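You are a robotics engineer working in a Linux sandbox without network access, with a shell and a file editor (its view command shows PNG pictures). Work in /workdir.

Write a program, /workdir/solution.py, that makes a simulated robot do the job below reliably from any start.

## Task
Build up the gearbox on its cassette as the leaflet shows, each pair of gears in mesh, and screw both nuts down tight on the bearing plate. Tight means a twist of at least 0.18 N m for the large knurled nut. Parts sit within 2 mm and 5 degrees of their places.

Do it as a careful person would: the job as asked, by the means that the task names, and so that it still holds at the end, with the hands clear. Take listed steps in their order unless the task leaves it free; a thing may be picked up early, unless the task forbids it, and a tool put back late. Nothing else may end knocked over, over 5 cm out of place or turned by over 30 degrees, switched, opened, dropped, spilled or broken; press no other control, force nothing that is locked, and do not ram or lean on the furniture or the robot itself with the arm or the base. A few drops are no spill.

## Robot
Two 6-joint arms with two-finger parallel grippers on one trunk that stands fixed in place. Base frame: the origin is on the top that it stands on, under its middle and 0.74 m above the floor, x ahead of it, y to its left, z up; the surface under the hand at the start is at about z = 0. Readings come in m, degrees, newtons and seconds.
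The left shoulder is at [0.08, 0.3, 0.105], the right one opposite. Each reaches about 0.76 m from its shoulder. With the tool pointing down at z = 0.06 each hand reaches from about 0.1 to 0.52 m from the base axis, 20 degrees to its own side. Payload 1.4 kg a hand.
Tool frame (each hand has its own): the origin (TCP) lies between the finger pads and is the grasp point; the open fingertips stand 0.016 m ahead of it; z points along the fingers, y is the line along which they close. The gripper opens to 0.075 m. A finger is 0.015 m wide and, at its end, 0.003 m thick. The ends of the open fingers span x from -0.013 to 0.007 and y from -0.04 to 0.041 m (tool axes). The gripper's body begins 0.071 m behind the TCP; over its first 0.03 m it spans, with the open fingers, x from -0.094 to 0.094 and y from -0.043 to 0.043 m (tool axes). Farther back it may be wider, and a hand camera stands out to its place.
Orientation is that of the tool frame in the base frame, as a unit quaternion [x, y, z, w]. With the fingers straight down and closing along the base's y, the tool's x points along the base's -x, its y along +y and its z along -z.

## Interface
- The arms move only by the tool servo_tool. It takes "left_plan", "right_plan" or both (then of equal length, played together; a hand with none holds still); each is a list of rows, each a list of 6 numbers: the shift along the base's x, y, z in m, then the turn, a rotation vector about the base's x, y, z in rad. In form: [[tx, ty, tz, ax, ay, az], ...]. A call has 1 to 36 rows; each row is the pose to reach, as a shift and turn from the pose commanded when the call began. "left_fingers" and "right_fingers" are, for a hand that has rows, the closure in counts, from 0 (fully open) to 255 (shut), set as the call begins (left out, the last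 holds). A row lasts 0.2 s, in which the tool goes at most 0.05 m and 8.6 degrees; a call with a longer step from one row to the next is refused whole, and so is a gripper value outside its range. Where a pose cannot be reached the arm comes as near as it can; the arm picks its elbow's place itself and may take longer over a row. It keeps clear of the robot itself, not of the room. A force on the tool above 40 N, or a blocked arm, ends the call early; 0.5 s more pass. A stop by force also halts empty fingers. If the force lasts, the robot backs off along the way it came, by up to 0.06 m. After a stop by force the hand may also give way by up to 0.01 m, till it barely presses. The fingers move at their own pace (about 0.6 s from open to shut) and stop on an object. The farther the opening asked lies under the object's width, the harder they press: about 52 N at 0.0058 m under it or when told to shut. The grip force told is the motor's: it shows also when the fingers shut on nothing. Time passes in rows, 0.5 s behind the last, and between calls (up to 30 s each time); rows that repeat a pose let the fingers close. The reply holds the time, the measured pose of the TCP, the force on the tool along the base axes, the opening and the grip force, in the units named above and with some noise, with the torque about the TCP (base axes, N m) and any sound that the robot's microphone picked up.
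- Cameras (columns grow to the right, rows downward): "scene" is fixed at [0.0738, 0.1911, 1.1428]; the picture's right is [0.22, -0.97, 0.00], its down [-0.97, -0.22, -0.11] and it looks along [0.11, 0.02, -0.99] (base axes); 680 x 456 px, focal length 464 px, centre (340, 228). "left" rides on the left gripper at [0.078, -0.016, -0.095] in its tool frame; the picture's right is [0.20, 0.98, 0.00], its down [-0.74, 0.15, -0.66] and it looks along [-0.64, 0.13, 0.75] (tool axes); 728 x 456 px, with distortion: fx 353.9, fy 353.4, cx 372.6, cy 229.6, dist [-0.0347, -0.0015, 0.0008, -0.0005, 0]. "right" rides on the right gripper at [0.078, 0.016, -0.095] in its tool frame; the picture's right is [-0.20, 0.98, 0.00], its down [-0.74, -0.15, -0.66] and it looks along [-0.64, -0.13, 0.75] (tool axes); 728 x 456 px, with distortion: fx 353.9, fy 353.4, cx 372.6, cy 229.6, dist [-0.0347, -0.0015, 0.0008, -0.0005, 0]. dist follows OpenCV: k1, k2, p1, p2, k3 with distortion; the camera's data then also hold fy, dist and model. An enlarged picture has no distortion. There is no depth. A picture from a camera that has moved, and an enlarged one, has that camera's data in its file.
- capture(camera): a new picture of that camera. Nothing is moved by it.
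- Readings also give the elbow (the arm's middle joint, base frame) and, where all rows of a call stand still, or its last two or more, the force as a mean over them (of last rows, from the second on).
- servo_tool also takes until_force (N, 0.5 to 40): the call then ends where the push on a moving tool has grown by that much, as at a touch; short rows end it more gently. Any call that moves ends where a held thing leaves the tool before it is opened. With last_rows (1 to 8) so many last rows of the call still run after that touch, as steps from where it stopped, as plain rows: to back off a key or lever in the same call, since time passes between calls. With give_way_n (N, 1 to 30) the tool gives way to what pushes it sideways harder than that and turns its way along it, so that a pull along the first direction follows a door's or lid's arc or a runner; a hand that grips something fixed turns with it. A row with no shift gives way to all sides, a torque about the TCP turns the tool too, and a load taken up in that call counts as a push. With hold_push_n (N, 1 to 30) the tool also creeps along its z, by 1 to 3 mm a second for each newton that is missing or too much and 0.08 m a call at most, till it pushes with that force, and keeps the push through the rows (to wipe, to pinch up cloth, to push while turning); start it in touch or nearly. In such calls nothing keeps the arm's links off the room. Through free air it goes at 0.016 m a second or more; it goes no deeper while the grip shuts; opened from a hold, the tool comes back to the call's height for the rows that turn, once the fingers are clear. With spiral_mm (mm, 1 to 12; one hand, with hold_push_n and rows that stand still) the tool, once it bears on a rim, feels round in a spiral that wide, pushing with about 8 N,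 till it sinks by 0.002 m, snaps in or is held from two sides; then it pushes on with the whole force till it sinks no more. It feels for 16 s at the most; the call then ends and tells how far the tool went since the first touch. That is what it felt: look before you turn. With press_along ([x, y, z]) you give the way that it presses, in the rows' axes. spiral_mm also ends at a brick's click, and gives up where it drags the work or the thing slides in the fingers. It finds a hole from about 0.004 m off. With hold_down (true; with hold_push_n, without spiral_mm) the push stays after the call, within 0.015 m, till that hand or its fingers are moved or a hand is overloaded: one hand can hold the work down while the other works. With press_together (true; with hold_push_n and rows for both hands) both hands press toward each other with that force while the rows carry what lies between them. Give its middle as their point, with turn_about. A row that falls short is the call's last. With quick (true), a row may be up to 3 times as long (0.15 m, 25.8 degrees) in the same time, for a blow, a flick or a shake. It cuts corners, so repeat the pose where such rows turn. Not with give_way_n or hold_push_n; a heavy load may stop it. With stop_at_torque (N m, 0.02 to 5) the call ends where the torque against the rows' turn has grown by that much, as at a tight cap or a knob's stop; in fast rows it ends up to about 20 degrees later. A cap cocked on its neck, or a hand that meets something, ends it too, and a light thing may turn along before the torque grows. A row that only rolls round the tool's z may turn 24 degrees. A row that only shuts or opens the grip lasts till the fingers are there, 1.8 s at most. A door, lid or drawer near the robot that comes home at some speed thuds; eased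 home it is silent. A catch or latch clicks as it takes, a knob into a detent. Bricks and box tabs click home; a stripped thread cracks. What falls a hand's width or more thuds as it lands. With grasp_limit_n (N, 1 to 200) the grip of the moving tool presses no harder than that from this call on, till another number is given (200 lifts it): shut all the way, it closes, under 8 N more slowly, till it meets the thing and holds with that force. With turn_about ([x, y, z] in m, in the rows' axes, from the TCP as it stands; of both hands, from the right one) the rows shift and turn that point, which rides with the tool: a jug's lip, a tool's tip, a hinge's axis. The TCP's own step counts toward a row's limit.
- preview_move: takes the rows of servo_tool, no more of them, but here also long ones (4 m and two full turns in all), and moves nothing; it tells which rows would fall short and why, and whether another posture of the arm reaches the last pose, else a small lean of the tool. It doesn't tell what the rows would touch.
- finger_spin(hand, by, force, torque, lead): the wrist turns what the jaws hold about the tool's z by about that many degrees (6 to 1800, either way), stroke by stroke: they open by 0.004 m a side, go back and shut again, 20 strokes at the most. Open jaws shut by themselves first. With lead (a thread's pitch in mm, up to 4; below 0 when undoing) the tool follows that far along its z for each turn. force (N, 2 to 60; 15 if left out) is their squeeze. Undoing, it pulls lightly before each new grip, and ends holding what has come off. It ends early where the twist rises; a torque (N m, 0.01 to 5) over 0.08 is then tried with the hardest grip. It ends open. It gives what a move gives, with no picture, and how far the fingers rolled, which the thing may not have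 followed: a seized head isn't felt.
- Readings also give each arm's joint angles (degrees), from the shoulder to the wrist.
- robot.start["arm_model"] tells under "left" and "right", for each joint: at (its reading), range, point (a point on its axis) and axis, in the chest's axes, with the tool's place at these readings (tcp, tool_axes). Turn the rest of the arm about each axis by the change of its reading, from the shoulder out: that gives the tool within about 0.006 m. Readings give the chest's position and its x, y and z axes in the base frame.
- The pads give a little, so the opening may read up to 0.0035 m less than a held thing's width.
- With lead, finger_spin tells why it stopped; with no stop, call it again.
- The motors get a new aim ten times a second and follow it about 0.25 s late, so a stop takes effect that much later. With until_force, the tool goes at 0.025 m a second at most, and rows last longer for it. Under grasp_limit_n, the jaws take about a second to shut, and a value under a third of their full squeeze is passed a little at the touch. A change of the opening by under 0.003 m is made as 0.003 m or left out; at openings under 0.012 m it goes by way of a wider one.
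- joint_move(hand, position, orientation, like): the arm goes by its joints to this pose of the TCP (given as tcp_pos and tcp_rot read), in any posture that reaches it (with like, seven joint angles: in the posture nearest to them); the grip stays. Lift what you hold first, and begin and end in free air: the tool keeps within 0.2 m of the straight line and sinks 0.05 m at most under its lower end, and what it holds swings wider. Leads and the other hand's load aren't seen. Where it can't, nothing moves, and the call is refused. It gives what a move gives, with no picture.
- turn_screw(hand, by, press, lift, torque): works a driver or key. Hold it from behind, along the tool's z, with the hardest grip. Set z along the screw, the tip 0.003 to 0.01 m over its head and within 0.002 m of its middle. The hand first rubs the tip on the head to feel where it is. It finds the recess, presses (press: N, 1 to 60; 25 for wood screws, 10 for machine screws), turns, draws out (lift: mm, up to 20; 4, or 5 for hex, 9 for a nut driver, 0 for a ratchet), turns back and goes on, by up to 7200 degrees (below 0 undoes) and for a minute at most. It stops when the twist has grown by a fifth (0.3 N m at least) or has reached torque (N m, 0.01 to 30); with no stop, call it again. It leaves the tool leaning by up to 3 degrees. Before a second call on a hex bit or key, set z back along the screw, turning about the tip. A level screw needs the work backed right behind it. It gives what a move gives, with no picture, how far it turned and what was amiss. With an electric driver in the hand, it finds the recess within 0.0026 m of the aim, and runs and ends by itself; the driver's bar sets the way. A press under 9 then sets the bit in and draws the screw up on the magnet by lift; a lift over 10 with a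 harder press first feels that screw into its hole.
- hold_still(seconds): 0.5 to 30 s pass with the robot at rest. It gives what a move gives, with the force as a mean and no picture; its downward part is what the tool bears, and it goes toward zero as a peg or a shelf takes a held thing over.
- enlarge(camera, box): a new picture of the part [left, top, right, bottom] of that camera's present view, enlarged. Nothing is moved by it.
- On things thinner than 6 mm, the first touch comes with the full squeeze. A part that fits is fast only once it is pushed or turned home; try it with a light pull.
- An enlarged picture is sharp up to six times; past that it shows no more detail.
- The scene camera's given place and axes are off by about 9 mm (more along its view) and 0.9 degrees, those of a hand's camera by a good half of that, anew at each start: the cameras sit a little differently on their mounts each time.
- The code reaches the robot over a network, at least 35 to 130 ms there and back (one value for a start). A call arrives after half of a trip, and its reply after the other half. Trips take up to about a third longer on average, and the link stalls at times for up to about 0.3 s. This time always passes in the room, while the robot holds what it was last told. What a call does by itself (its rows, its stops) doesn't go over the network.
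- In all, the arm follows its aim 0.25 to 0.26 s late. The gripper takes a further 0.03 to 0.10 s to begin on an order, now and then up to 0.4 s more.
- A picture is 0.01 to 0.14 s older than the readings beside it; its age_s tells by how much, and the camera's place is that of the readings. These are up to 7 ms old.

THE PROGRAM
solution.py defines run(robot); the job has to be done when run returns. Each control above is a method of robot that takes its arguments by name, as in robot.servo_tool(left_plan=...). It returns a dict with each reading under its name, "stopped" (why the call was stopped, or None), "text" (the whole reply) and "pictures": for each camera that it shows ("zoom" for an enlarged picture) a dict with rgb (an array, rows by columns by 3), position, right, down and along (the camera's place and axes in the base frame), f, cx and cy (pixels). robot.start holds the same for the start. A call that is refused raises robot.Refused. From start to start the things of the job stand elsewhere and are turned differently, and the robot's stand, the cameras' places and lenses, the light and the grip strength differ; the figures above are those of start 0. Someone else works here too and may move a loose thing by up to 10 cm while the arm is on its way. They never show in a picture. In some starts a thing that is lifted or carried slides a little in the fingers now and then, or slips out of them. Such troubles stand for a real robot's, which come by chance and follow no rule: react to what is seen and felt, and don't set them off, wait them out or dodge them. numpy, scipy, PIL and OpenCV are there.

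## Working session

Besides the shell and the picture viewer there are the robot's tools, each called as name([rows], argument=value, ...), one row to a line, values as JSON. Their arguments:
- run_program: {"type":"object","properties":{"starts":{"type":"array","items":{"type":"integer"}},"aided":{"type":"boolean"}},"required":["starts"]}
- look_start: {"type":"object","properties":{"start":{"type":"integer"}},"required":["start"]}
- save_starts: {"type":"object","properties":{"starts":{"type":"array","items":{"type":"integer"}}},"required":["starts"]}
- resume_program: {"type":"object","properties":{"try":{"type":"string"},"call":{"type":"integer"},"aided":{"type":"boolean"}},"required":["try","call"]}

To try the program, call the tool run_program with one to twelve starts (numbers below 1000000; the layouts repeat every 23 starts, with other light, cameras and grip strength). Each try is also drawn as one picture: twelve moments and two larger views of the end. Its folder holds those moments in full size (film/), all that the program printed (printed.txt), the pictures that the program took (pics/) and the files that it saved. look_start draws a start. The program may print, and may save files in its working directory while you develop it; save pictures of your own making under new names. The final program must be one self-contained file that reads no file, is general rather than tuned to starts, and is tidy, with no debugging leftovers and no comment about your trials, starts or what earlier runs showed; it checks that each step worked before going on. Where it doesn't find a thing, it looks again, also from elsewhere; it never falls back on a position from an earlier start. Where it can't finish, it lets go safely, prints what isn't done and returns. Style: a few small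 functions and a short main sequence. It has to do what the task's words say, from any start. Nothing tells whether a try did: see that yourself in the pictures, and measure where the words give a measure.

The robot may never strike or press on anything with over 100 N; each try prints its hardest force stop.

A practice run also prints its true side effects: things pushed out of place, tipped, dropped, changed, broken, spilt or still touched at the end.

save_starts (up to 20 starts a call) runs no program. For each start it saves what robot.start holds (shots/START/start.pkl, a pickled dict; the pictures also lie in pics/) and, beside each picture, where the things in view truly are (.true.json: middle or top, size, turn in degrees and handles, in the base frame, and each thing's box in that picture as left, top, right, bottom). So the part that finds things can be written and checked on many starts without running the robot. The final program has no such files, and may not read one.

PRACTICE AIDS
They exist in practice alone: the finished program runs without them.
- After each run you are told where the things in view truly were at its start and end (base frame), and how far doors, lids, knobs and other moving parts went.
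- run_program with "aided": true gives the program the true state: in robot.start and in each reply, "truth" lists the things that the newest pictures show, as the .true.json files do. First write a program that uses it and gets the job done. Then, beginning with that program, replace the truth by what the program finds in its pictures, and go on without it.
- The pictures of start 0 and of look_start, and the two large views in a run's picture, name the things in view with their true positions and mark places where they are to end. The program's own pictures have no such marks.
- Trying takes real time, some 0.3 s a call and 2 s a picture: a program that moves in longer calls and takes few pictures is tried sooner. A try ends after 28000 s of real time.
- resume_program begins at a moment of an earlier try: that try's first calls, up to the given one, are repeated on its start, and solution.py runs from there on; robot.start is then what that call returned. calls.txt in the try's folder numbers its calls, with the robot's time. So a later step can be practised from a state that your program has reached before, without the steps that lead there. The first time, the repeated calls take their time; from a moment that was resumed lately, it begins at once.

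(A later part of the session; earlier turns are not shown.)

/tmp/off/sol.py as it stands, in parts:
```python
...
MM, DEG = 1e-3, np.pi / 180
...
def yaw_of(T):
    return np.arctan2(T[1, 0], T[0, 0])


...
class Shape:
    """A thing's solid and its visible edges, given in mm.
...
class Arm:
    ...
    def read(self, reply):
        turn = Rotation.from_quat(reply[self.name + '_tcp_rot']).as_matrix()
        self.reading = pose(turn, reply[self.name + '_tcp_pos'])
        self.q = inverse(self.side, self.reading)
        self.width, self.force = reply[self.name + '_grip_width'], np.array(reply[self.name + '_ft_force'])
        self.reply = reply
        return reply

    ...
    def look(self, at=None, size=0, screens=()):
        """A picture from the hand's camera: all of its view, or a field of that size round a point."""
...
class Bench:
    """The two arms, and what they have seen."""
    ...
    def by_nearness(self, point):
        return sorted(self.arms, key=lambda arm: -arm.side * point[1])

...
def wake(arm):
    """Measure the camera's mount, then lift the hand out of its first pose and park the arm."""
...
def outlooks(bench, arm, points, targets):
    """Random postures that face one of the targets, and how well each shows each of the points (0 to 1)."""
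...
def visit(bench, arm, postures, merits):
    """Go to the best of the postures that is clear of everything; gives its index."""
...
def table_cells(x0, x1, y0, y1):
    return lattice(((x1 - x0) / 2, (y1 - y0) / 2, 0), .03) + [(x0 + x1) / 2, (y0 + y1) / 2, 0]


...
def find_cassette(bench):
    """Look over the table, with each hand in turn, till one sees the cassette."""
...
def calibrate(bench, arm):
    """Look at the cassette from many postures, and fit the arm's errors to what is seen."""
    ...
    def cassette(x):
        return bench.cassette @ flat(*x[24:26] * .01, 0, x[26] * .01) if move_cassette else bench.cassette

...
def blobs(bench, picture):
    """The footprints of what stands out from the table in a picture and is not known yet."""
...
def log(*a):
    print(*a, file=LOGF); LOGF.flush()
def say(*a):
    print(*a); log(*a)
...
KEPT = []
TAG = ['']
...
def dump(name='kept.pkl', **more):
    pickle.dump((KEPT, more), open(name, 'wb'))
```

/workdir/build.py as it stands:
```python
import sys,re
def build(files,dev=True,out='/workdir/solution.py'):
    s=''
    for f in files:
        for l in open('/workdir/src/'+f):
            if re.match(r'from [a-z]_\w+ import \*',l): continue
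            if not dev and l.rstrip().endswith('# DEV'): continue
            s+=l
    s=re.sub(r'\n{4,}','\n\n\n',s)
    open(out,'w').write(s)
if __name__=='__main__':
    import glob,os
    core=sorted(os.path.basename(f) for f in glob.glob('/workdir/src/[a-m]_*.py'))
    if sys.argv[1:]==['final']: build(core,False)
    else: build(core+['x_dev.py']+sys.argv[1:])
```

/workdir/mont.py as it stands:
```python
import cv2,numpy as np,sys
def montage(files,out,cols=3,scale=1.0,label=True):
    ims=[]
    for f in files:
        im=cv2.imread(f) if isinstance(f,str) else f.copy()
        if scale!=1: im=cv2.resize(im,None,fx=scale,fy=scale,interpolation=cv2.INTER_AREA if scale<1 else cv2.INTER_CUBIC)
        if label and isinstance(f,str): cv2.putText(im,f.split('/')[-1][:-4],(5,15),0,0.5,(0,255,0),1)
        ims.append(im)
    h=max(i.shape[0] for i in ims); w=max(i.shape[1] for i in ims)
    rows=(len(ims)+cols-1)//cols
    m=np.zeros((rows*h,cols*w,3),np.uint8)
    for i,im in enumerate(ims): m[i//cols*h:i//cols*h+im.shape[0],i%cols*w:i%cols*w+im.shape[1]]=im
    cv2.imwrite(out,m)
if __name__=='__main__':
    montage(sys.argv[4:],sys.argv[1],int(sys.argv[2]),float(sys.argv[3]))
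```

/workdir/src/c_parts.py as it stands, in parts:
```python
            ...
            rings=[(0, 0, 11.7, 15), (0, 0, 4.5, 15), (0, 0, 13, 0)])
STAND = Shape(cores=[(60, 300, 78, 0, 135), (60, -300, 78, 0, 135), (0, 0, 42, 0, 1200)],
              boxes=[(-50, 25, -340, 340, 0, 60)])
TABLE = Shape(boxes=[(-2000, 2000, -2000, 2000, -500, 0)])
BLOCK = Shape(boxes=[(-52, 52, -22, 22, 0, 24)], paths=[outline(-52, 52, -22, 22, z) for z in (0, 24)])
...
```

View /workdir/view/a.png

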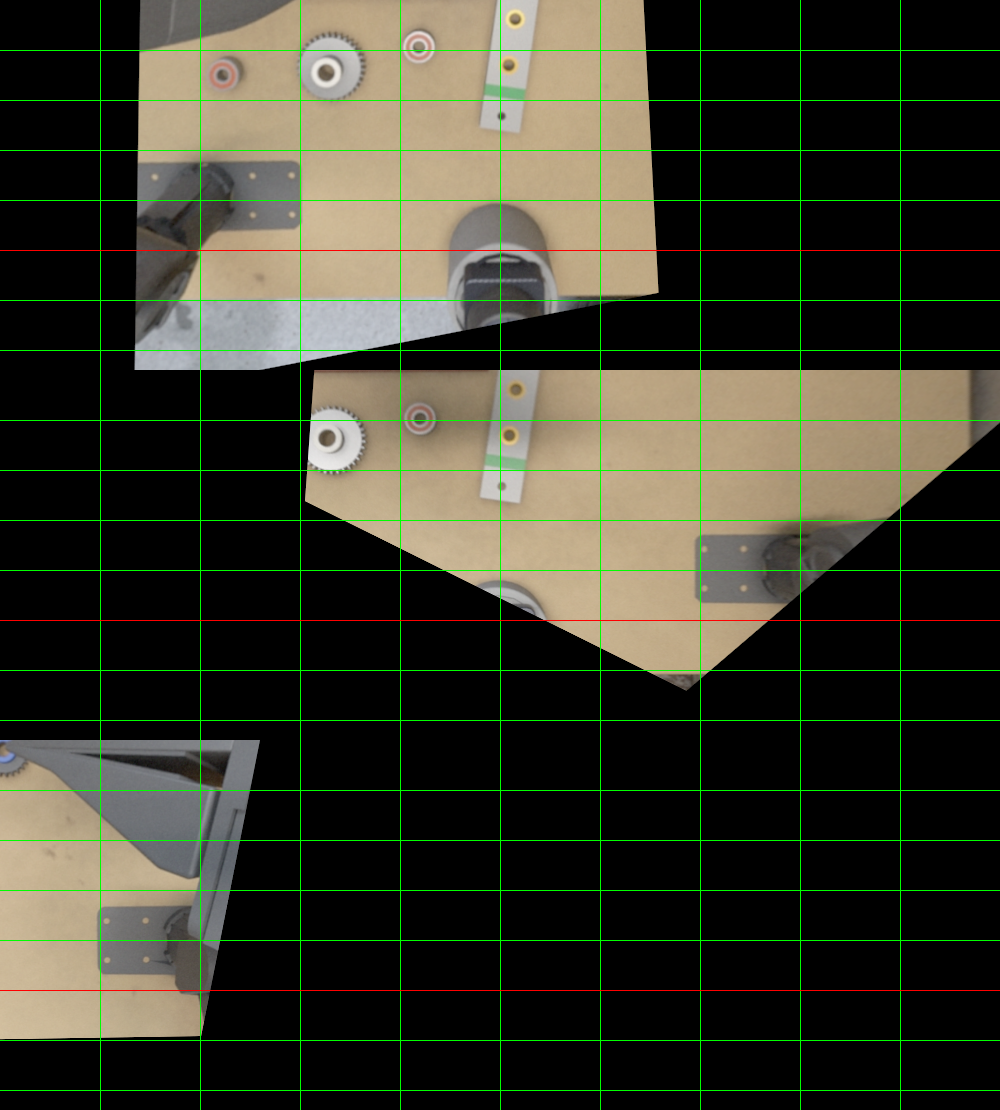

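```bash
cd /workdir; python3 - <<'EOF'
p='/workdir/src/c_parts.py'; s=open(p).read()
s=s.replace('''STAND = Shape(cores=[(60, 300, 78, 0, 135), (60, -300, 78, 0, 135), (0, 0, 42, 0, 1200)],
              boxes=[(-50, 25, -340, 340, 0, 60)])
''','''STAND = Shape(cores=[(0, 0, 50, 0, 1200)] + [(60, y, *size) for y in (-300, 300) for size in ((40, 0, 60), (70, 60, 140))],
              boxes=[(20, 96, y - 102, y + 102, 0, 20) for y in (-300, 300)])
''')
open(p,'w').write(s)
EOF
cat > src/t_6.py <<'EOF'
def run(robot):
    bench=Bench(robot)
    try:
        for arm in bench.arms: wake(arm)
        TAG[0]='search'; find_cassette(bench); arm=bench.by_nearness(bench.cassette[:3,3])[0]; TAG[0]='cal'; calibrate(bench,arm)
        K=bench.cassette; say('K',K[:2,3]*1e3,round(yaw_of(K)/DEG,1),arm.reply['t'],round(time.process_time()),len(arm.sightings))
        cells=table_cells(0,.5,K[1,3]-.47,K[1,3]+.47); unseen=np.ones(len(cells))
        for k in range(7):
            postures,views=outlooks(bench,arm,cells,cells); unseen*=1-.9*views[visit(bench,arm,postures,views@unseen)]
            TAG[0]='survey'; pic=arm.look(); log('unseen',unseen.mean(),arm.q/DEG)
            for blob in blobs(bench,pic):
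                TAG[0]='blob'; arm.look(np.r_[blob[0],.01],blob[1]+.03); KEPT[-1]['blob']=blob
    finally: dump(K=bench.cassette,arms=[(a.errors,a.mount,a.sightings) for a in bench.arms])
EOF
python3 build.py t_6.py
```

```text
(no output)
```

run_program(starts=[0,1,2,3,4,8,13,16])

```text
start 0: the program crashed; ended at 43 s after 14 calls; force stops 0; side effects: none; picture: runs/027_start0/film.png
truly, at the start (base frame, m): ball bearing middle [0.159, 0.415, 0.005], turned -167.0 degrees; ball bearing middle [0.274, 0.02, 0.005], turned 62.0 degrees; input shaft middle [0.365, 0.303, 0.054], turned -17.0 degrees; output shaft middle [0.446, 0.334, 0.059], turned -115.0 degrees; white banded output gear middle [0.44, 0.036, 0.01], turned -121.0 degrees; yellow banded output gear middle [0.18, -0.101, 0.01], turned 68.0 degrees; yellow banded input gear middle [0.461, 0.164, 0.01], turned -123.0 degrees; red banded output gear middle [0.383, -0.112, 0.01], turned 109.0 degrees; red banded input gear middle [0.443, 0.515, 0.01], turned -26.0 degrees; blue banded output gear middle [0.175, 0.208, 0.01], turned -126.0 degrees; bearing plate middle [0.552, -0.146, 0.006], turned -97.0 degrees; large knurled nut middle [0.371, 0.439, 0.008], turned -44.0 degrees; large knurled nut middle [0.329, -0.041, 0.008], turned 131.0 degrees; shaft block middle [0.457, 0.359, 0.012], turned -115.0 degrees; gearbox leaflet middle [0.623, 0.217, 0.133], turned -93.0 degrees; blue relay middle [0.294, 0.608, 0.022], turned -90.0 degrees
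truly, at the end (base frame, m): ball bearing middle [0.274, 0.02, 0.005], turned 62.0 degrees; input shaft middle [0.365, 0.303, 0.054], turned -17.0 degrees; output shaft middle [0.446, 0.334, 0.059], turned -115.0 degrees; white banded output gear middle [0.44, 0.036, 0.01], turned -121.0 degrees; yellow banded output gear middle [0.18, -0.101, 0.01], turned 68.0 degrees; yellow banded input gear middle [0.461, 0.164, 0.01], turned -123.0 degrees; red banded output gear middle [0.383, -0.112, 0.01], turned 109.0 degrees; red banded input gear middle [0.443, 0.515, 0.01], turned -26.0 degrees; blue banded output gear middle [0.175, 0.208, 0.01], turned -126.0 degrees; blue banded input gear middle [0.263, 0.317, 0.01], turned 33.0 degrees; bearing plate middle [0.552, -0.146, 0.006], turned -97.0 degrees; large knurled nut middle [0.371, 0.439, 0.008], turned -44.0 degrees; large knurled nut middle [0.329, -0.041, 0.008], turned 131.0 degrees
Traceback (most recent call last):
  File "solution.py", line 860, in run
    TAG[0]='search'; find_cassette(bench); arm=bench.by_nearness(bench.cassette[:3,3])[0]; TAG[0]='cal'; calibrate(bench,arm)
                     ~~~~~~~~~~~~~^^^^^^^
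  File "solution.py", line 773, in find_cassette
    unseen *= 1 - .8 * views[visit(bench, arm, postures, views @ unseen)]
                             ~~~~~^^^^^^^^^^^^^^^^^^^^^^^^^^^^^^^^^^^^^^
  File "solution.py", line 723, in visit
    bench.travel(arm, postures[i], things, 0)
    ~~~~~~~~~~~~^^^^^^^^^^^^^^^^^^^^^^^^^^^^^
  File "solution.py", line 679, in travel
    if arm.play(route(arm, goal, things) + [goal] * 2, opening):
                ~~~~~^^^^^^^^^^^^^^^^^^^
  File "solution.py", line 636, in route
    raise Setback('no free way for the %s arm' % arm.name)
<run_path>.Setback: no free way for the right arm

start 1: the program crashed; ended at 43 s after 14 calls; force stops 0; side effects: none; picture: runs/027_start1/film.png
truly, at the start (base frame, m): ball bearing middle [0.206, 0.491, 0.005], turned 54.0 degrees; ball bearing middle [0.448, 0.165, 0.005], turned 146.0 degrees; input shaft middle [0.187, 0.169, 0.054], turned 173.0 degrees; output shaft middle [0.47, 0.235, 0.059], turned -64.0 degrees; white banded output gear middle [0.388, -0.021, 0.01], turned 2.0 degrees; yellow banded output gear middle [0.167, -0.05, 0.01], turned -19.0 degrees; yellow banded input gear middle [0.464, 0.419, 0.01], turned 86.0 degrees; red banded output gear middle [0.274, -0.05, 0.01], turned 77.0 degrees; red banded input gear middle [0.21, 0.328, 0.01], turned 90.0 degrees; blue banded output gear middle [0.473, 0.093, 0.01], turned 132.0 degrees; blue banded input gear middle [0.314, 0.371, 0.01], turned -155.0 degrees; bearing plate middle [0.473, -0.041, 0.006], turned -93.0 degrees; large knurled nut middle [0.246, 0.183, 0.008], turned 148.0 degrees; large knurled nut middle [0.376, 0.244, 0.008], turned -26.0 degrees; shaft block middle [0.458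, 0.259, 0.012], turned -64.0 degrees; gearbox leaflet middle [0.629, 0.215, 0.133], turned -92.0 degrees
truly, at the end (base frame, m): ball bearing middle [0.206, 0.491, 0.005], turned 54.0 degrees; ball bearing middle [0.448, 0.165, 0.005], turned 146.0 degrees; input shaft middle [0.187, 0.169, 0.054], turned 173.0 degrees; output shaft middle [0.47, 0.235, 0.059], turned -64.0 degrees; white banded output gear middle [0.388, -0.021, 0.01], turned 2.0 degrees; yellow banded output gear middle [0.167, -0.05, 0.01], turned -19.0 degrees; yellow banded input gear middle [0.464, 0.419, 0.01], turned 86.0 degrees; red banded output gear middle [0.274, -0.05, 0.01], turned 77.0 degrees; red banded input gear middle [0.21, 0.328, 0.01], turned 90.0 degrees; blue banded output gear middle [0.473, 0.093, 0.01], turned 132.0 degrees; blue banded input gear middle [0.314, 0.371, 0.01], turned -155.0 degrees; bearing plate middle [0.473, -0.041, 0.006], turned -93.0 degrees; large knurled nut middle [0.246, 0.183, 0.008], turned 148.0 degrees; large knurled nut middle [0.376, 0.244, 0.008], turned -26.0 degrees
Traceback (most recent call last):
  File "solution.py", line 860, in run
    TAG[0]='search'; find_cassette(bench); arm=bench.by_nearness(bench.cassette[:3,3])[0]; TAG[0]='cal'; calibrate(bench,arm)
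                     ~~~~~~~~~~~~~^^^^^^^
  File "solution.py", line 773, in find_cassette
    unseen *= 1 - .8 * views[visit(bench, arm, postures, views @ unseen)]
                             ~~~~~^^^^^^^^^^^^^^^^^^^^^^^^^^^^^^^^^^^^^^
  File "solution.py", line 723, in visit
    bench.travel(arm, postures[i], things, 0)
    ~~~~~~~~~~~~^^^^^^^^^^^^^^^^^^^^^^^^^^^^^
  File "solution.py", line 679, in travel
    if arm.play(route(arm, goal, things) + [goal] * 2, opening):
                ~~~~~^^^^^^^^^^^^^^^^^^^
  File "solution.py", line 636, in route
    raise Setback('no free way for the %s arm' % arm.name)
<run_path>.Setback: no free way for the right arm

start 2: the program crashed; ended at 40 s after 14 calls; force stops 0; side effects: none; picture: runs/027_start2/film.png
truly, at the start (base frame, m): ball bearing middle [0.385, 0.36, 0.005], turned -29.0 degrees; ball bearing middle [0.162, 0.304, 0.005], turned 119.0 degrees; input shaft middle [0.16, 0.173, 0.054], turned 27.0 degrees; output shaft middle [0.466, 0.355, 0.059], turned -104.0 degrees; yellow banded output gear middle [0.135, -0.028, 0.01], turned 159.0 degrees; yellow banded input gear middle [0.374, 0.504, 0.01], turned -33.0 degrees; red banded output gear middle [0.289, -0.037, 0.01], turned 92.0 degrees; red banded input gear middle [0.263, 0.463, 0.01], turned 5.0 degrees; blue banded output gear middle [0.243, -0.149, 0.01], turned 78.0 degrees; blue banded input gear middle [0.412, 0.165, 0.01], turned -131.0 degrees; bearing plate middle [0.482, -0.135, 0.006], turned -83.0 degrees; large knurled nut middle [0.232, 0.237, 0.008], turned 131.0 degrees; large knurled nut middle [0.312, 0.349, 0.008], turned -25.0 degrees; shaft block middle [0.473, 0.381, 0.012], turned -104.0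 degrees; gearbox leaflet middle [0.635, 0.056, 0.133], turned -89.0 degrees; blue relay middle [0.294, 0.608, 0.022], turned -90.0 degrees
truly, at the end (base frame, m): ball bearing middle [0.385, 0.36, 0.005], turned -29.0 degrees; ball bearing middle [0.162, 0.304, 0.005], turned 119.0 degrees; output shaft middle [0.466, 0.355, 0.059], turned -104.0 degrees; white banded output gear middle [0.408, 0.05, 0.01], turned 97.0 degrees; yellow banded output gear middle [0.135, -0.028, 0.01], turned 159.0 degrees; yellow banded input gear middle [0.374, 0.504, 0.01], turned -33.0 degrees; red banded output gear middle [0.289, -0.037, 0.01], turned 92.0 degrees; red banded input gear middle [0.263, 0.463, 0.01], turned 5.0 degrees; blue banded output gear middle [0.243, -0.149, 0.01], turned 78.0 degrees; blue banded input gear middle [0.412, 0.165, 0.01], turned -131.0 degrees; bearing plate middle [0.482, -0.135, 0.006], turned -83.0 degrees; large knurled nut middle [0.232, 0.237, 0.008], turned 131.0 degrees; large knurled nut middle [0.312, 0.349, 0.008], turned -25.0 degrees
Traceback (most recent call last):
  File "solution.py", line 860, in run
    TAG[0]='search'; find_cassette(bench); arm=bench.by_nearness(bench.cassette[:3,3])[0]; TAG[0]='cal'; calibrate(bench,arm)
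                     ~~~~~~~~~~~~~^^^^^^^
  File "solution.py", line 773, in find_cassette
    unseen *= 1 - .8 * views[visit(bench, arm, postures, views @ unseen)]
                             ~~~~~^^^^^^^^^^^^^^^^^^^^^^^^^^^^^^^^^^^^^^
  File "solution.py", line 723, in visit
    bench.travel(arm, postures[i], things, 0)
    ~~~~~~~~~~~~^^^^^^^^^^^^^^^^^^^^^^^^^^^^^
  File "solution.py", line 679, in travel
    if arm.play(route(arm, goal, things) + [goal] * 2, opening):
                ~~~~~^^^^^^^^^^^^^^^^^^^
  File "solution.py", line 636, in route
    raise Setback('no free way for the %s arm' % arm.name)
<run_path>.Setback: no free way for the right arm

start 3: the program crashed; ended at 43 s after 14 calls; force stops 0; side effects: none; picture: runs/027_start3/film.png
truly, at the start (base frame, m): ball bearing middle [0.185, 0.378, 0.005], turned 142.0 degrees; ball bearing middle [0.472, 0.438, 0.005], turned -14.0 degrees; input shaft middle [0.272, 0.169, 0.062], turned -64.0 degrees; output shaft middle [0.366, 0.311, 0.059], turned -115.0 degrees; white banded output gear middle [0.343, -0.032, 0.01], turned -120.0 degrees; yellow banded output gear middle [0.169, -0.057, 0.01], turned -53.0 degrees; yellow banded input gear middle [0.416, 0.093, 0.01], turned -124.0 degrees; red banded output gear middle [0.393, -0.211, 0.01], turned -113.0 degrees; blue banded output gear middle [0.15, 0.152, 0.01], turned -149.0 degrees; blue banded input gear middle [0.334, 0.499, 0.01], turned -97.0 degrees; bearing plate middle [0.54, -0.148, 0.006], turned -172.0 degrees; large knurled nut middle [0.397, 0.484, 0.008], turned -161.0 degrees; large knurled nut middle [0.457, 0.021, 0.008], turned 143.0 degrees; shaft block middle [0.378, 0.336, 0.012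], turned -115.0 degrees; gearbox leaflet middle [0.614, 0.232, 0.133], turned -90.0 degrees; blue relay middle [0.294, 0.608, 0.022], turned -90.0 degrees
truly, at the end (base frame, m): ball bearing middle [0.472, 0.438, 0.005], turned -14.0 degrees; input shaft middle [0.272, 0.169, 0.062], turned -64.0 degrees; output shaft middle [0.366, 0.311, 0.059], turned -115.0 degrees; white banded output gear middle [0.343, -0.032, 0.01], turned -120.0 degrees; yellow banded output gear middle [0.169, -0.057, 0.01], turned -53.0 degrees; yellow banded input gear middle [0.416, 0.093, 0.01], turned -124.0 degrees; red banded output gear middle [0.393, -0.211, 0.01], turned -113.0 degrees; blue banded output gear middle [0.15, 0.152, 0.01], turned -149.0 degrees; blue banded input gear middle [0.334, 0.499, 0.01], turned -97.0 degrees; bearing plate middle [0.54, -0.148, 0.006], turned -172.0 degrees; large knurled nut middle [0.397, 0.484, 0.008], turned -161.0 degrees; large knurled nut middle [0.457, 0.021, 0.008], turned 143.0 degrees
Traceback (most recent call last):
  File "solution.py", line 860, in run
    TAG[0]='search'; find_cassette(bench); arm=bench.by_nearness(bench.cassette[:3,3])[0]; TAG[0]='cal'; calibrate(bench,arm)
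                     ~~~~~~~~~~~~~^^^^^^^
  File "solution.py", line 773, in find_cassette
    unseen *= 1 - .8 * views[visit(bench, arm, postures, views @ unseen)]
                             ~~~~~^^^^^^^^^^^^^^^^^^^^^^^^^^^^^^^^^^^^^^
  File "solution.py", line 723, in visit
    bench.travel(arm, postures[i], things, 0)
    ~~~~~~~~~~~~^^^^^^^^^^^^^^^^^^^^^^^^^^^^^
  File "solution.py", line 679, in travel
    if arm.play(route(arm, goal, things) + [goal] * 2, opening):
                ~~~~~^^^^^^^^^^^^^^^^^^^
  File "solution.py", line 636, in route
    raise Setback('no free way for the %s arm' % arm.name)
<run_path>.Setback: no free way for the right arm

start 4: the program crashed; ended at 41 s after 14 calls; force stops 0; side effects: none; picture: runs/027_start4/film.png
truly, at the start (base frame, m): ball bearing middle [0.358, 0.217, 0.005], turned -7.0 degrees; ball bearing middle [0.414, 0.233, 0.005], turned -93.0 degrees; input shaft middle [0.233, 0.351, 0.012], turned -91.0 degrees; output shaft middle [0.337, 0.28, 0.059], turned -90.0 degrees; white banded output gear middle [0.414, -0.022, 0.01], turned -77.0 degrees; yellow banded output gear middle [0.125, -0.181, 0.01], turned 135.0 degrees; yellow banded input gear middle [0.109, 0.176, 0.01], turned 94.0 degrees; red banded output gear middle [0.34, -0.222, 0.01], turned 9.0 degrees; blue banded output gear middle [0.395, -0.129, 0.01], turned 140.0 degrees; blue banded input gear middle [0.12, 0.021, 0.01], turned -51.0 degrees; bearing plate middle [0.227, -0.23, 0.006], turned -95.0 degrees; large knurled nut middle [0.445, 0.141, 0.008], turned 56.0 degrees; large knurled nut middle [0.416, 0.31, 0.008], turned -167.0 degrees; shaft block middle [0.337, 0.307, 0.012], turned -90.0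 degrees; gearbox leaflet middle [0.581, 0.108, 0.133], turned -90.0 degrees; blue relay middle [0.244, 0.558, 0.022], turned -90.0 degrees
truly, at the end (base frame, m): ball bearing middle [0.358, 0.217, 0.005], turned -7.0 degrees; ball bearing middle [0.414, 0.233, 0.005], turned -93.0 degrees; input shaft middle [0.233, 0.351, 0.012], turned -91.0 degrees; output shaft middle [0.337, 0.28, 0.059], turned -90.0 degrees; white banded output gear middle [0.414, -0.022, 0.01], turned -77.0 degrees; yellow banded output gear middle [0.125, -0.181, 0.01], turned 135.0 degrees; yellow banded input gear middle [0.109, 0.176, 0.01], turned 94.0 degrees; red banded output gear middle [0.34, -0.222, 0.01], turned 9.0 degrees; red banded input gear middle [0.223, 0.457, 0.01], turned 66.0 degrees; blue banded output gear middle [0.395, -0.129, 0.01], turned 140.0 degrees; blue banded input gear middle [0.12, 0.021, 0.01], turned -51.0 degrees; bearing plate middle [0.227, -0.23, 0.006], turned -95.0 degrees; large knurled nut middle [0.445, 0.141, 0.008], turned 56.0 degrees; large knurled nut middle [0.416, 0.31, 0.008], turned -167.0 degrees
Traceback (most recent call last):
  File "solution.py", line 860, in run
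    TAG[0]='search'; find_cassette(bench); arm=bench.by_nearness(bench.cassette[:3,3])[0]; TAG[0]='cal'; calibrate(bench,arm)
                     ~~~~~~~~~~~~~^^^^^^^
  File "solution.py", line 773, in find_cassette
    unseen *= 1 - .8 * views[visit(bench, arm, postures, views @ unseen)]
                             ~~~~~^^^^^^^^^^^^^^^^^^^^^^^^^^^^^^^^^^^^^^
  File "solution.py", line 723, in visit
    bench.travel(arm, postures[i], things, 0)
    ~~~~~~~~~~~~^^^^^^^^^^^^^^^^^^^^^^^^^^^^^
  File "solution.py", line 679, in travel
    if arm.play(route(arm, goal, things) + [goal] * 2, opening):
                ~~~~~^^^^^^^^^^^^^^^^^^^
  File "solution.py", line 636, in route
    raise Setback('no free way for the %s arm' % arm.name)
<run_path>.Setback: no free way for the right arm

start 8: the program crashed; ended at 46 s after 14 calls; force stops 0; side effects: none; picture: runs/027_start8/film.png
truly, at the start (base frame, m): ball bearing middle [0.195, 0.2, 0.005], turned 139.0 degrees; ball bearing middle [0.384, 0.527, 0.005], turned 33.0 degrees; input shaft middle [0.332, 0.409, 0.054], turned 55.0 degrees; output shaft middle [0.466, 0.304, 0.059], turned -102.0 degrees; white banded output gear middle [0.245, -0.082, 0.01], turned 10.0 degrees; yellow banded output gear middle [0.431, 0.104, 0.01], turned 175.0 degrees; yellow banded input gear middle [0.356, 0.321, 0.01], turned 16.0 degrees; red banded output gear middle [0.34, -0.168, 0.01], turned -128.0 degrees; red banded input gear middle [0.3, 0.468, 0.01], turned 180.0 degrees; blue banded output gear middle [0.261, 0.326, 0.01], turned 45.0 degrees; blue banded input gear middle [0.502, 0.438, 0.01], turned -5.0 degrees; bearing plate middle [0.385, -0.031, 0.006], turned -156.0 degrees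; large knurled nut middle [0.495, 0.223, 0.008], turned 107.0 degrees; large knurled nut middle [0.448, 0.18, 0.008], turned -165.0 degrees; black relay middle [0.234, 0.608, 0.022], turned -90.0 degrees; black relay middle [0.234, 0.668, 0.022], turned -90.0 degrees
truly, at the end (base frame, m): ball bearing middle [0.195, 0.2, 0.005], turned 139.0 degrees; ball bearing middle [0.384, 0.527, 0.005], turned 33.0 degrees; input shaft middle [0.332, 0.409, 0.054], turned 55.0 degrees; output shaft middle [0.466, 0.304, 0.059], turned -102.0 degrees; white banded output gear middle [0.245, -0.082, 0.01], turned 10.0 degrees; yellow banded output gear middle [0.431, 0.104, 0.01], turned 175.0 degrees; yellow banded input gear middle [0.356, 0.321, 0.01], turned 16.0 degrees; red banded output gear middle [0.34, -0.168, 0.01], turned -128.0 degrees; red banded input gear middle [0.3, 0.468, 0.01], turned 180.0 degrees; blue banded output gear middle [0.261, 0.326, 0.01], turned 45.0 degrees; blue banded input gear middle [0.502, 0.438, 0.01], turned -5.0 degrees; bearing plate middle [0.385, -0.031, 0.006], turned -156.0 degrees; large knurled nut middle [0.495, 0.223, 0.008], turned 107.0 degrees; large knurled nut middle [0.448, 0.18, 0.008], turned -165.0 degrees
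Traceback (most recent call last):
  File "solution.py", line 860, in run
    TAG[0]='search'; find_cassette(bench); arm=bench.by_nearness(bench.cassette[:3,3])[0]; TAG[0]='cal'; calibrate(bench,arm)
                     ~~~~~~~~~~~~~^^^^^^^
  File "solution.py", line 773, in find_cassette
    unseen *= 1 - .8 * views[visit(bench, arm, postures, views @ unseen)]
                             ~~~~~^^^^^^^^^^^^^^^^^^^^^^^^^^^^^^^^^^^^^^
  File "solution.py", line 723, in visit
    bench.travel(arm, postures[i], things, 0)
    ~~~~~~~~~~~~^^^^^^^^^^^^^^^^^^^^^^^^^^^^^
  File "solution.py", line 679, in travel
    if arm.play(route(arm, goal, things) + [goal] * 2, opening):
                ~~~~~^^^^^^^^^^^^^^^^^^^
  File "solution.py", line 636, in route
    raise Setback('no free way for the %s arm' % arm.name)
<run_path>.Setback: no free way for the right arm

start 13: the program crashed; ended at 43 s after 14 calls; force stops 0; side effects: none; picture: runs/027_start13/film.png
truly, at the start (base frame, m): ball bearing middle [0.12, -0.091, 0.005], turned 42.0 degrees; ball bearing middle [0.369, -0.394, 0.005], turned 79.0 degrees; input shaft middle [0.222, -0.259, 0.054], turned 104.0 degrees; output shaft middle [0.415, -0.249, 0.059], turned -98.0 degrees; white banded output gear middle [0.119, -0.517, 0.01], turned 12.0 degrees; yellow banded output gear middle [0.158, -0.728, 0.01], turned 72.0 degrees; yellow banded input gear middle [0.205, -0.012, 0.01], turned -160.0 degrees; red banded input gear middle [0.368, -0.031, 0.01], turned -52.0 degrees; blue banded output gear middle [0.144, -0.199, 0.01], turned -167.0 degrees; blue banded input gear middle [0.223, -0.168, 0.01], turned -16.0 degrees; bearing plate middle [0.307, -0.624, 0.006], turned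 127.0 degrees; large knurled nut middle [0.394, -0.308, 0.008], turned -73.0 degrees; large knurled nut middle [0.387, -0.453, 0.008], turned -47.0 degrees; shaft block middle [0.418, -0.222, 0.012], turned -98.0 degrees; fuse panel leaflet middle [0.541, 0.288, 0.133], turned -90.0 degrees; gearbox leaflet middle [0.578, -0.375, 0.133], turned -88.0 degrees
truly, at the end (base frame, m): ball bearing middle [0.12, -0.091, 0.005], turned 42.0 degrees; ball bearing middle [0.369, -0.394, 0.005], turned 79.0 degrees; input shaft middle [0.222, -0.259, 0.054], turned 104.0 degrees; output shaft middle [0.415, -0.249, 0.059], turned -98.0 degrees; white banded output gear middle [0.119, -0.517, 0.01], turned 12.0 degrees; yellow banded output gear middle [0.158, -0.728, 0.01], turned 72.0 degrees; yellow banded input gear middle [0.205, -0.012, 0.01], turned -160.0 degrees; red banded output gear middle [0.151, -0.384, 0.01], turned -61.0 degrees; red banded input gear middle [0.368, -0.031, 0.01], turned -52.0 degrees; blue banded output gear middle [0.144, -0.199, 0.01], turned -167.0 degrees; blue banded input gear middle [0.223, -0.168, 0.01], turned -16.0 degrees; bearing plate middle [0.307, -0.624, 0.006], turned 127.0 degrees; large knurled nut middle [0.394, -0.308, 0.008], turned -73.0 degrees; large knurled nut middle [0.387, -0.453, 0.008], turned -47.0 degrees; black relay middle [0.184, 0.058, 0.022], turned -90.0 degrees; blue relay middle [0.244, 0.058, 0.022], turned -90.0 degrees
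Traceback (most recent call last):
  File "solution.py", line 860, in run
    TAG[0]='search'; find_cassette(bench); arm=bench.by_nearness(bench.cassette[:3,3])[0]; TAG[0]='cal'; calibrate(bench,arm)
                     ~~~~~~~~~~~~~^^^^^^^
  File "solution.py", line 773, in find_cassette
    unseen *= 1 - .8 * views[visit(bench, arm, postures, views @ unseen)]
                             ~~~~~^^^^^^^^^^^^^^^^^^^^^^^^^^^^^^^^^^^^^^
  File "solution.py", line 723, in visit
    bench.travel(arm, postures[i], things, 0)
    ~~~~~~~~~~~~^^^^^^^^^^^^^^^^^^^^^^^^^^^^^
  File "solution.py", line 679, in travel
    if arm.play(route(arm, goal, things) + [goal] * 2, opening):
                ~~~~~^^^^^^^^^^^^^^^^^^^
  File "solution.py", line 636, in route
    raise Setback('no free way for the %s arm' % arm.name)
<run_path>.Setback: no free way for the right arm

start 16: the program crashed; ended at 44 s after 14 calls; force stops 0; side effects: none; picture: runs/027_start16/film.png
truly, at the start (base frame, m): ball bearing middle [0.4, 0.086, 0.005], turned -53.0 degrees; input shaft middle [0.009, -0.169, 0.054], turned 59.0 degrees; output shaft middle [0.383, -0.19, 0.059], turned -80.0 degrees; white banded output gear middle [0.161, -0.318, 0.01], turned 99.0 degrees; yellow banded output gear middle [0.195, -0.635, 0.01], turned 162.0 degrees; yellow banded input gear middle [0.335, -0.044, 0.01], turned 175.0 degrees; red banded input gear middle [0.249, -0.121, 0.01], turned 116.0 degrees; blue banded output gear middle [0.298, -0.681, 0.01], turned -47.0 degrees; blue banded input gear middle [0.164, -0.176, 0.01], turned 94.0 degrees; bearing plate middle [0.332, -0.514, 0.006], turned 33.0 degrees; large knurled nut middle [0.379, -0.373, 0.008], turned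 54.0 degrees; large knurled nut middle [0.024, -0.418, 0.008], turned -45.0 degrees; ignition module middle [0.327, 0.198, 0.031], turned -90.0 degrees; ignition holder middle [0.327, 0.198, 0.007], turned -90.0 degrees; shaft block middle [0.378, -0.164, 0.012], turned -80.0 degrees; fuse panel leaflet middle [0.541, 0.388, 0.133], turned -90.0 degrees
truly, at the end (base frame, m): ball bearing middle [0.4, 0.086, 0.005], turned -53.0 degrees; input shaft middle [0.009, -0.169, 0.054], turned 59.0 degrees; output shaft middle [0.383, -0.19, 0.059], turned -80.0 degrees; white banded output gear middle [0.161, -0.318, 0.01], turned 99.0 degrees; yellow banded input gear middle [0.335, -0.044, 0.01], turned 175.0 degrees; red banded output gear middle [0.203, -0.475, 0.01], turned -92.0 degrees; red banded input gear middle [0.249, -0.121, 0.01], turned 116.0 degrees; blue banded output gear middle [0.298, -0.681, 0.01], turned -47.0 degrees; blue banded input gear middle [0.164, -0.176, 0.01], turned 94.0 degrees; bearing plate middle [0.332, -0.514, 0.006], turned 33.0 degrees; large knurled nut middle [0.379, -0.373, 0.008], turned 54.0 degrees; large knurled nut middle [0.024, -0.418, 0.008], turned -45.0 degrees; shaft block middle [0.378, -0.164, 0.012], turned -80.0 degrees; ignition module middle [0.327, 0.198, 0.031], turned -90.0 degrees; gearbox leaflet middle [0.561, -0.229, 0.133], turned -94.0 degrees; ignition holder middle [0.327, 0.198, 0.007], turned -90.0 degrees
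Traceback (most recent call last):
  File "solution.py", line 860, in run
    TAG[0]='search'; find_cassette(bench); arm=bench.by_nearness(bench.cassette[:3,3])[0]; TAG[0]='cal'; calibrate(bench,arm)
                     ~~~~~~~~~~~~~^^^^^^^
  File "solution.py", line 773, in find_cassette
    unseen *= 1 - .8 * views[visit(bench, arm, postures, views @ unseen)]
                             ~~~~~^^^^^^^^^^^^^^^^^^^^^^^^^^^^^^^^^^^^^^
  File "solution.py", line 723, in visit
    bench.travel(arm, postures[i], things, 0)
    ~~~~~~~~~~~~^^^^^^^^^^^^^^^^^^^^^^^^^^^^^
  File "solution.py", line 679, in travel
    if arm.play(route(arm, goal, things) + [goal] * 2, opening):
                ~~~~~^^^^^^^^^^^^^^^^^^^
  File "solution.py", line 636, in route
    raise Setback('no free way for the %s arm' % arm.name)
<run_path>.Setback: no free way for the right arm
```

```bash
cd /workdir; cut -c1-200 runs/027_start0/log.txt; python3 mont.py view/a.png 3 0.55 runs/027_start{0,1,4}/pics/00[345]_zoom.png
```

```text
mount left 0.92 [ 3.7   1.7   2.25  0.61 -0.06 -0.39]
  t5.2 l [294.8 303.2 516.9] err [ 1.46  1.61 -1.94  0.17  0.99 -0.02] F [ 0.   1.9 -0.2] w0.0 g 38.7 {'left_fingers': 255} 
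mount right 0.88 [-0.8  -3.57 -3.97 -0.53  0.04  0.35]
  t10.2 r [ 291.3 -301.2  517.5] err [-2.04  0.39 -1.34 -0.34  0.26  0.17] F [-0.4  1.8  0.6] w0.0 g 37.0 {'right_fingers': 255} 
  t18.2 l [309.8 172.6 249.7] err [ 0.79 -0.89  0.04 -1.27  0.15  0.46] F [-0.1  0.3  0.1] w0.0 g 38.7 {'left_fingers': 255} 
  t26.5 l [236.8 137.3 277.2] err [ 0.9  -0.21 -5.62  0.78 -0.04 -0.28] F [ 0.1 -0.6 -1.6] w0.0 g 38.9 {'left_fingers': 255} 
  t27.4 l [236.8 137.3 277.3] err [ 0.9  -0.21 -5.52  0.78 -0.04 -0.28] F [ 0.  -0.6 -0.5] w0.0 g 39.5 {'left_fingers': 255} 
  t31.2 l [242.3 285.9 209.4] err [ 0.93  2.79 -0.63  0.81  0.18 -0.19] F [ 0.8 -0.4  1.4] w0.0 g 39.3 {'left_fingers': 255} 
  t38.1 l [299.2 300.9 515.6] err [ 1.47  0.62 -3.19 -0.37  0.47 -0.13] F [-0.6 -0.5 -2. ] w0.0 g 39.1  
  t42.5 r [ 203.5 -110.2  283.4] err [ 1.67  0.3   2.07  0.34 -1.45 -0.15] F [-0.2 -0.3  2. ] w0.0 g 36.6 {'right_fingers': 255} 
```

View /workdir/view/a.png

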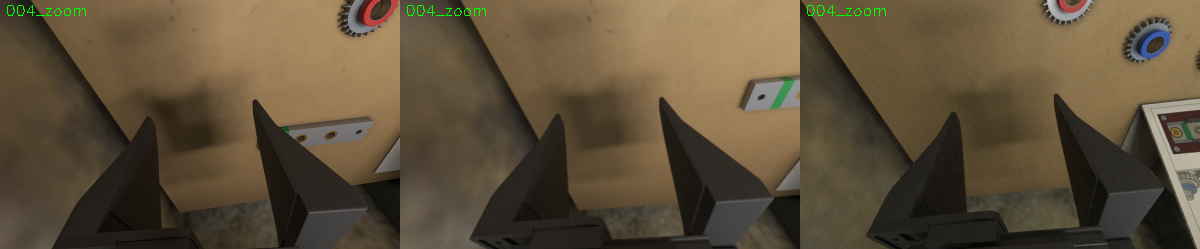

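```bash
cd /workdir; ls runs/027_start0/pics | tr '\n' ' '; python3 mont.py view/a.png 4 0.5 $(for s in 0 1 4 13; do ls runs/027_start$s/pics/*zoom.png | tail -4; done)
```

```text
000_left.json 000_left.png 000_right.json 000_right.png 000_scene.json 000_scene.png 001_zoom.json 001_zoom.png 004_zoom.json 004_zoom.png 008_zoom.json 008_zoom.png 012_zoom.json 012_zoom.png 014_zoom.json 014_zoom.png 018_zoom.json 018_zoom.png 
```

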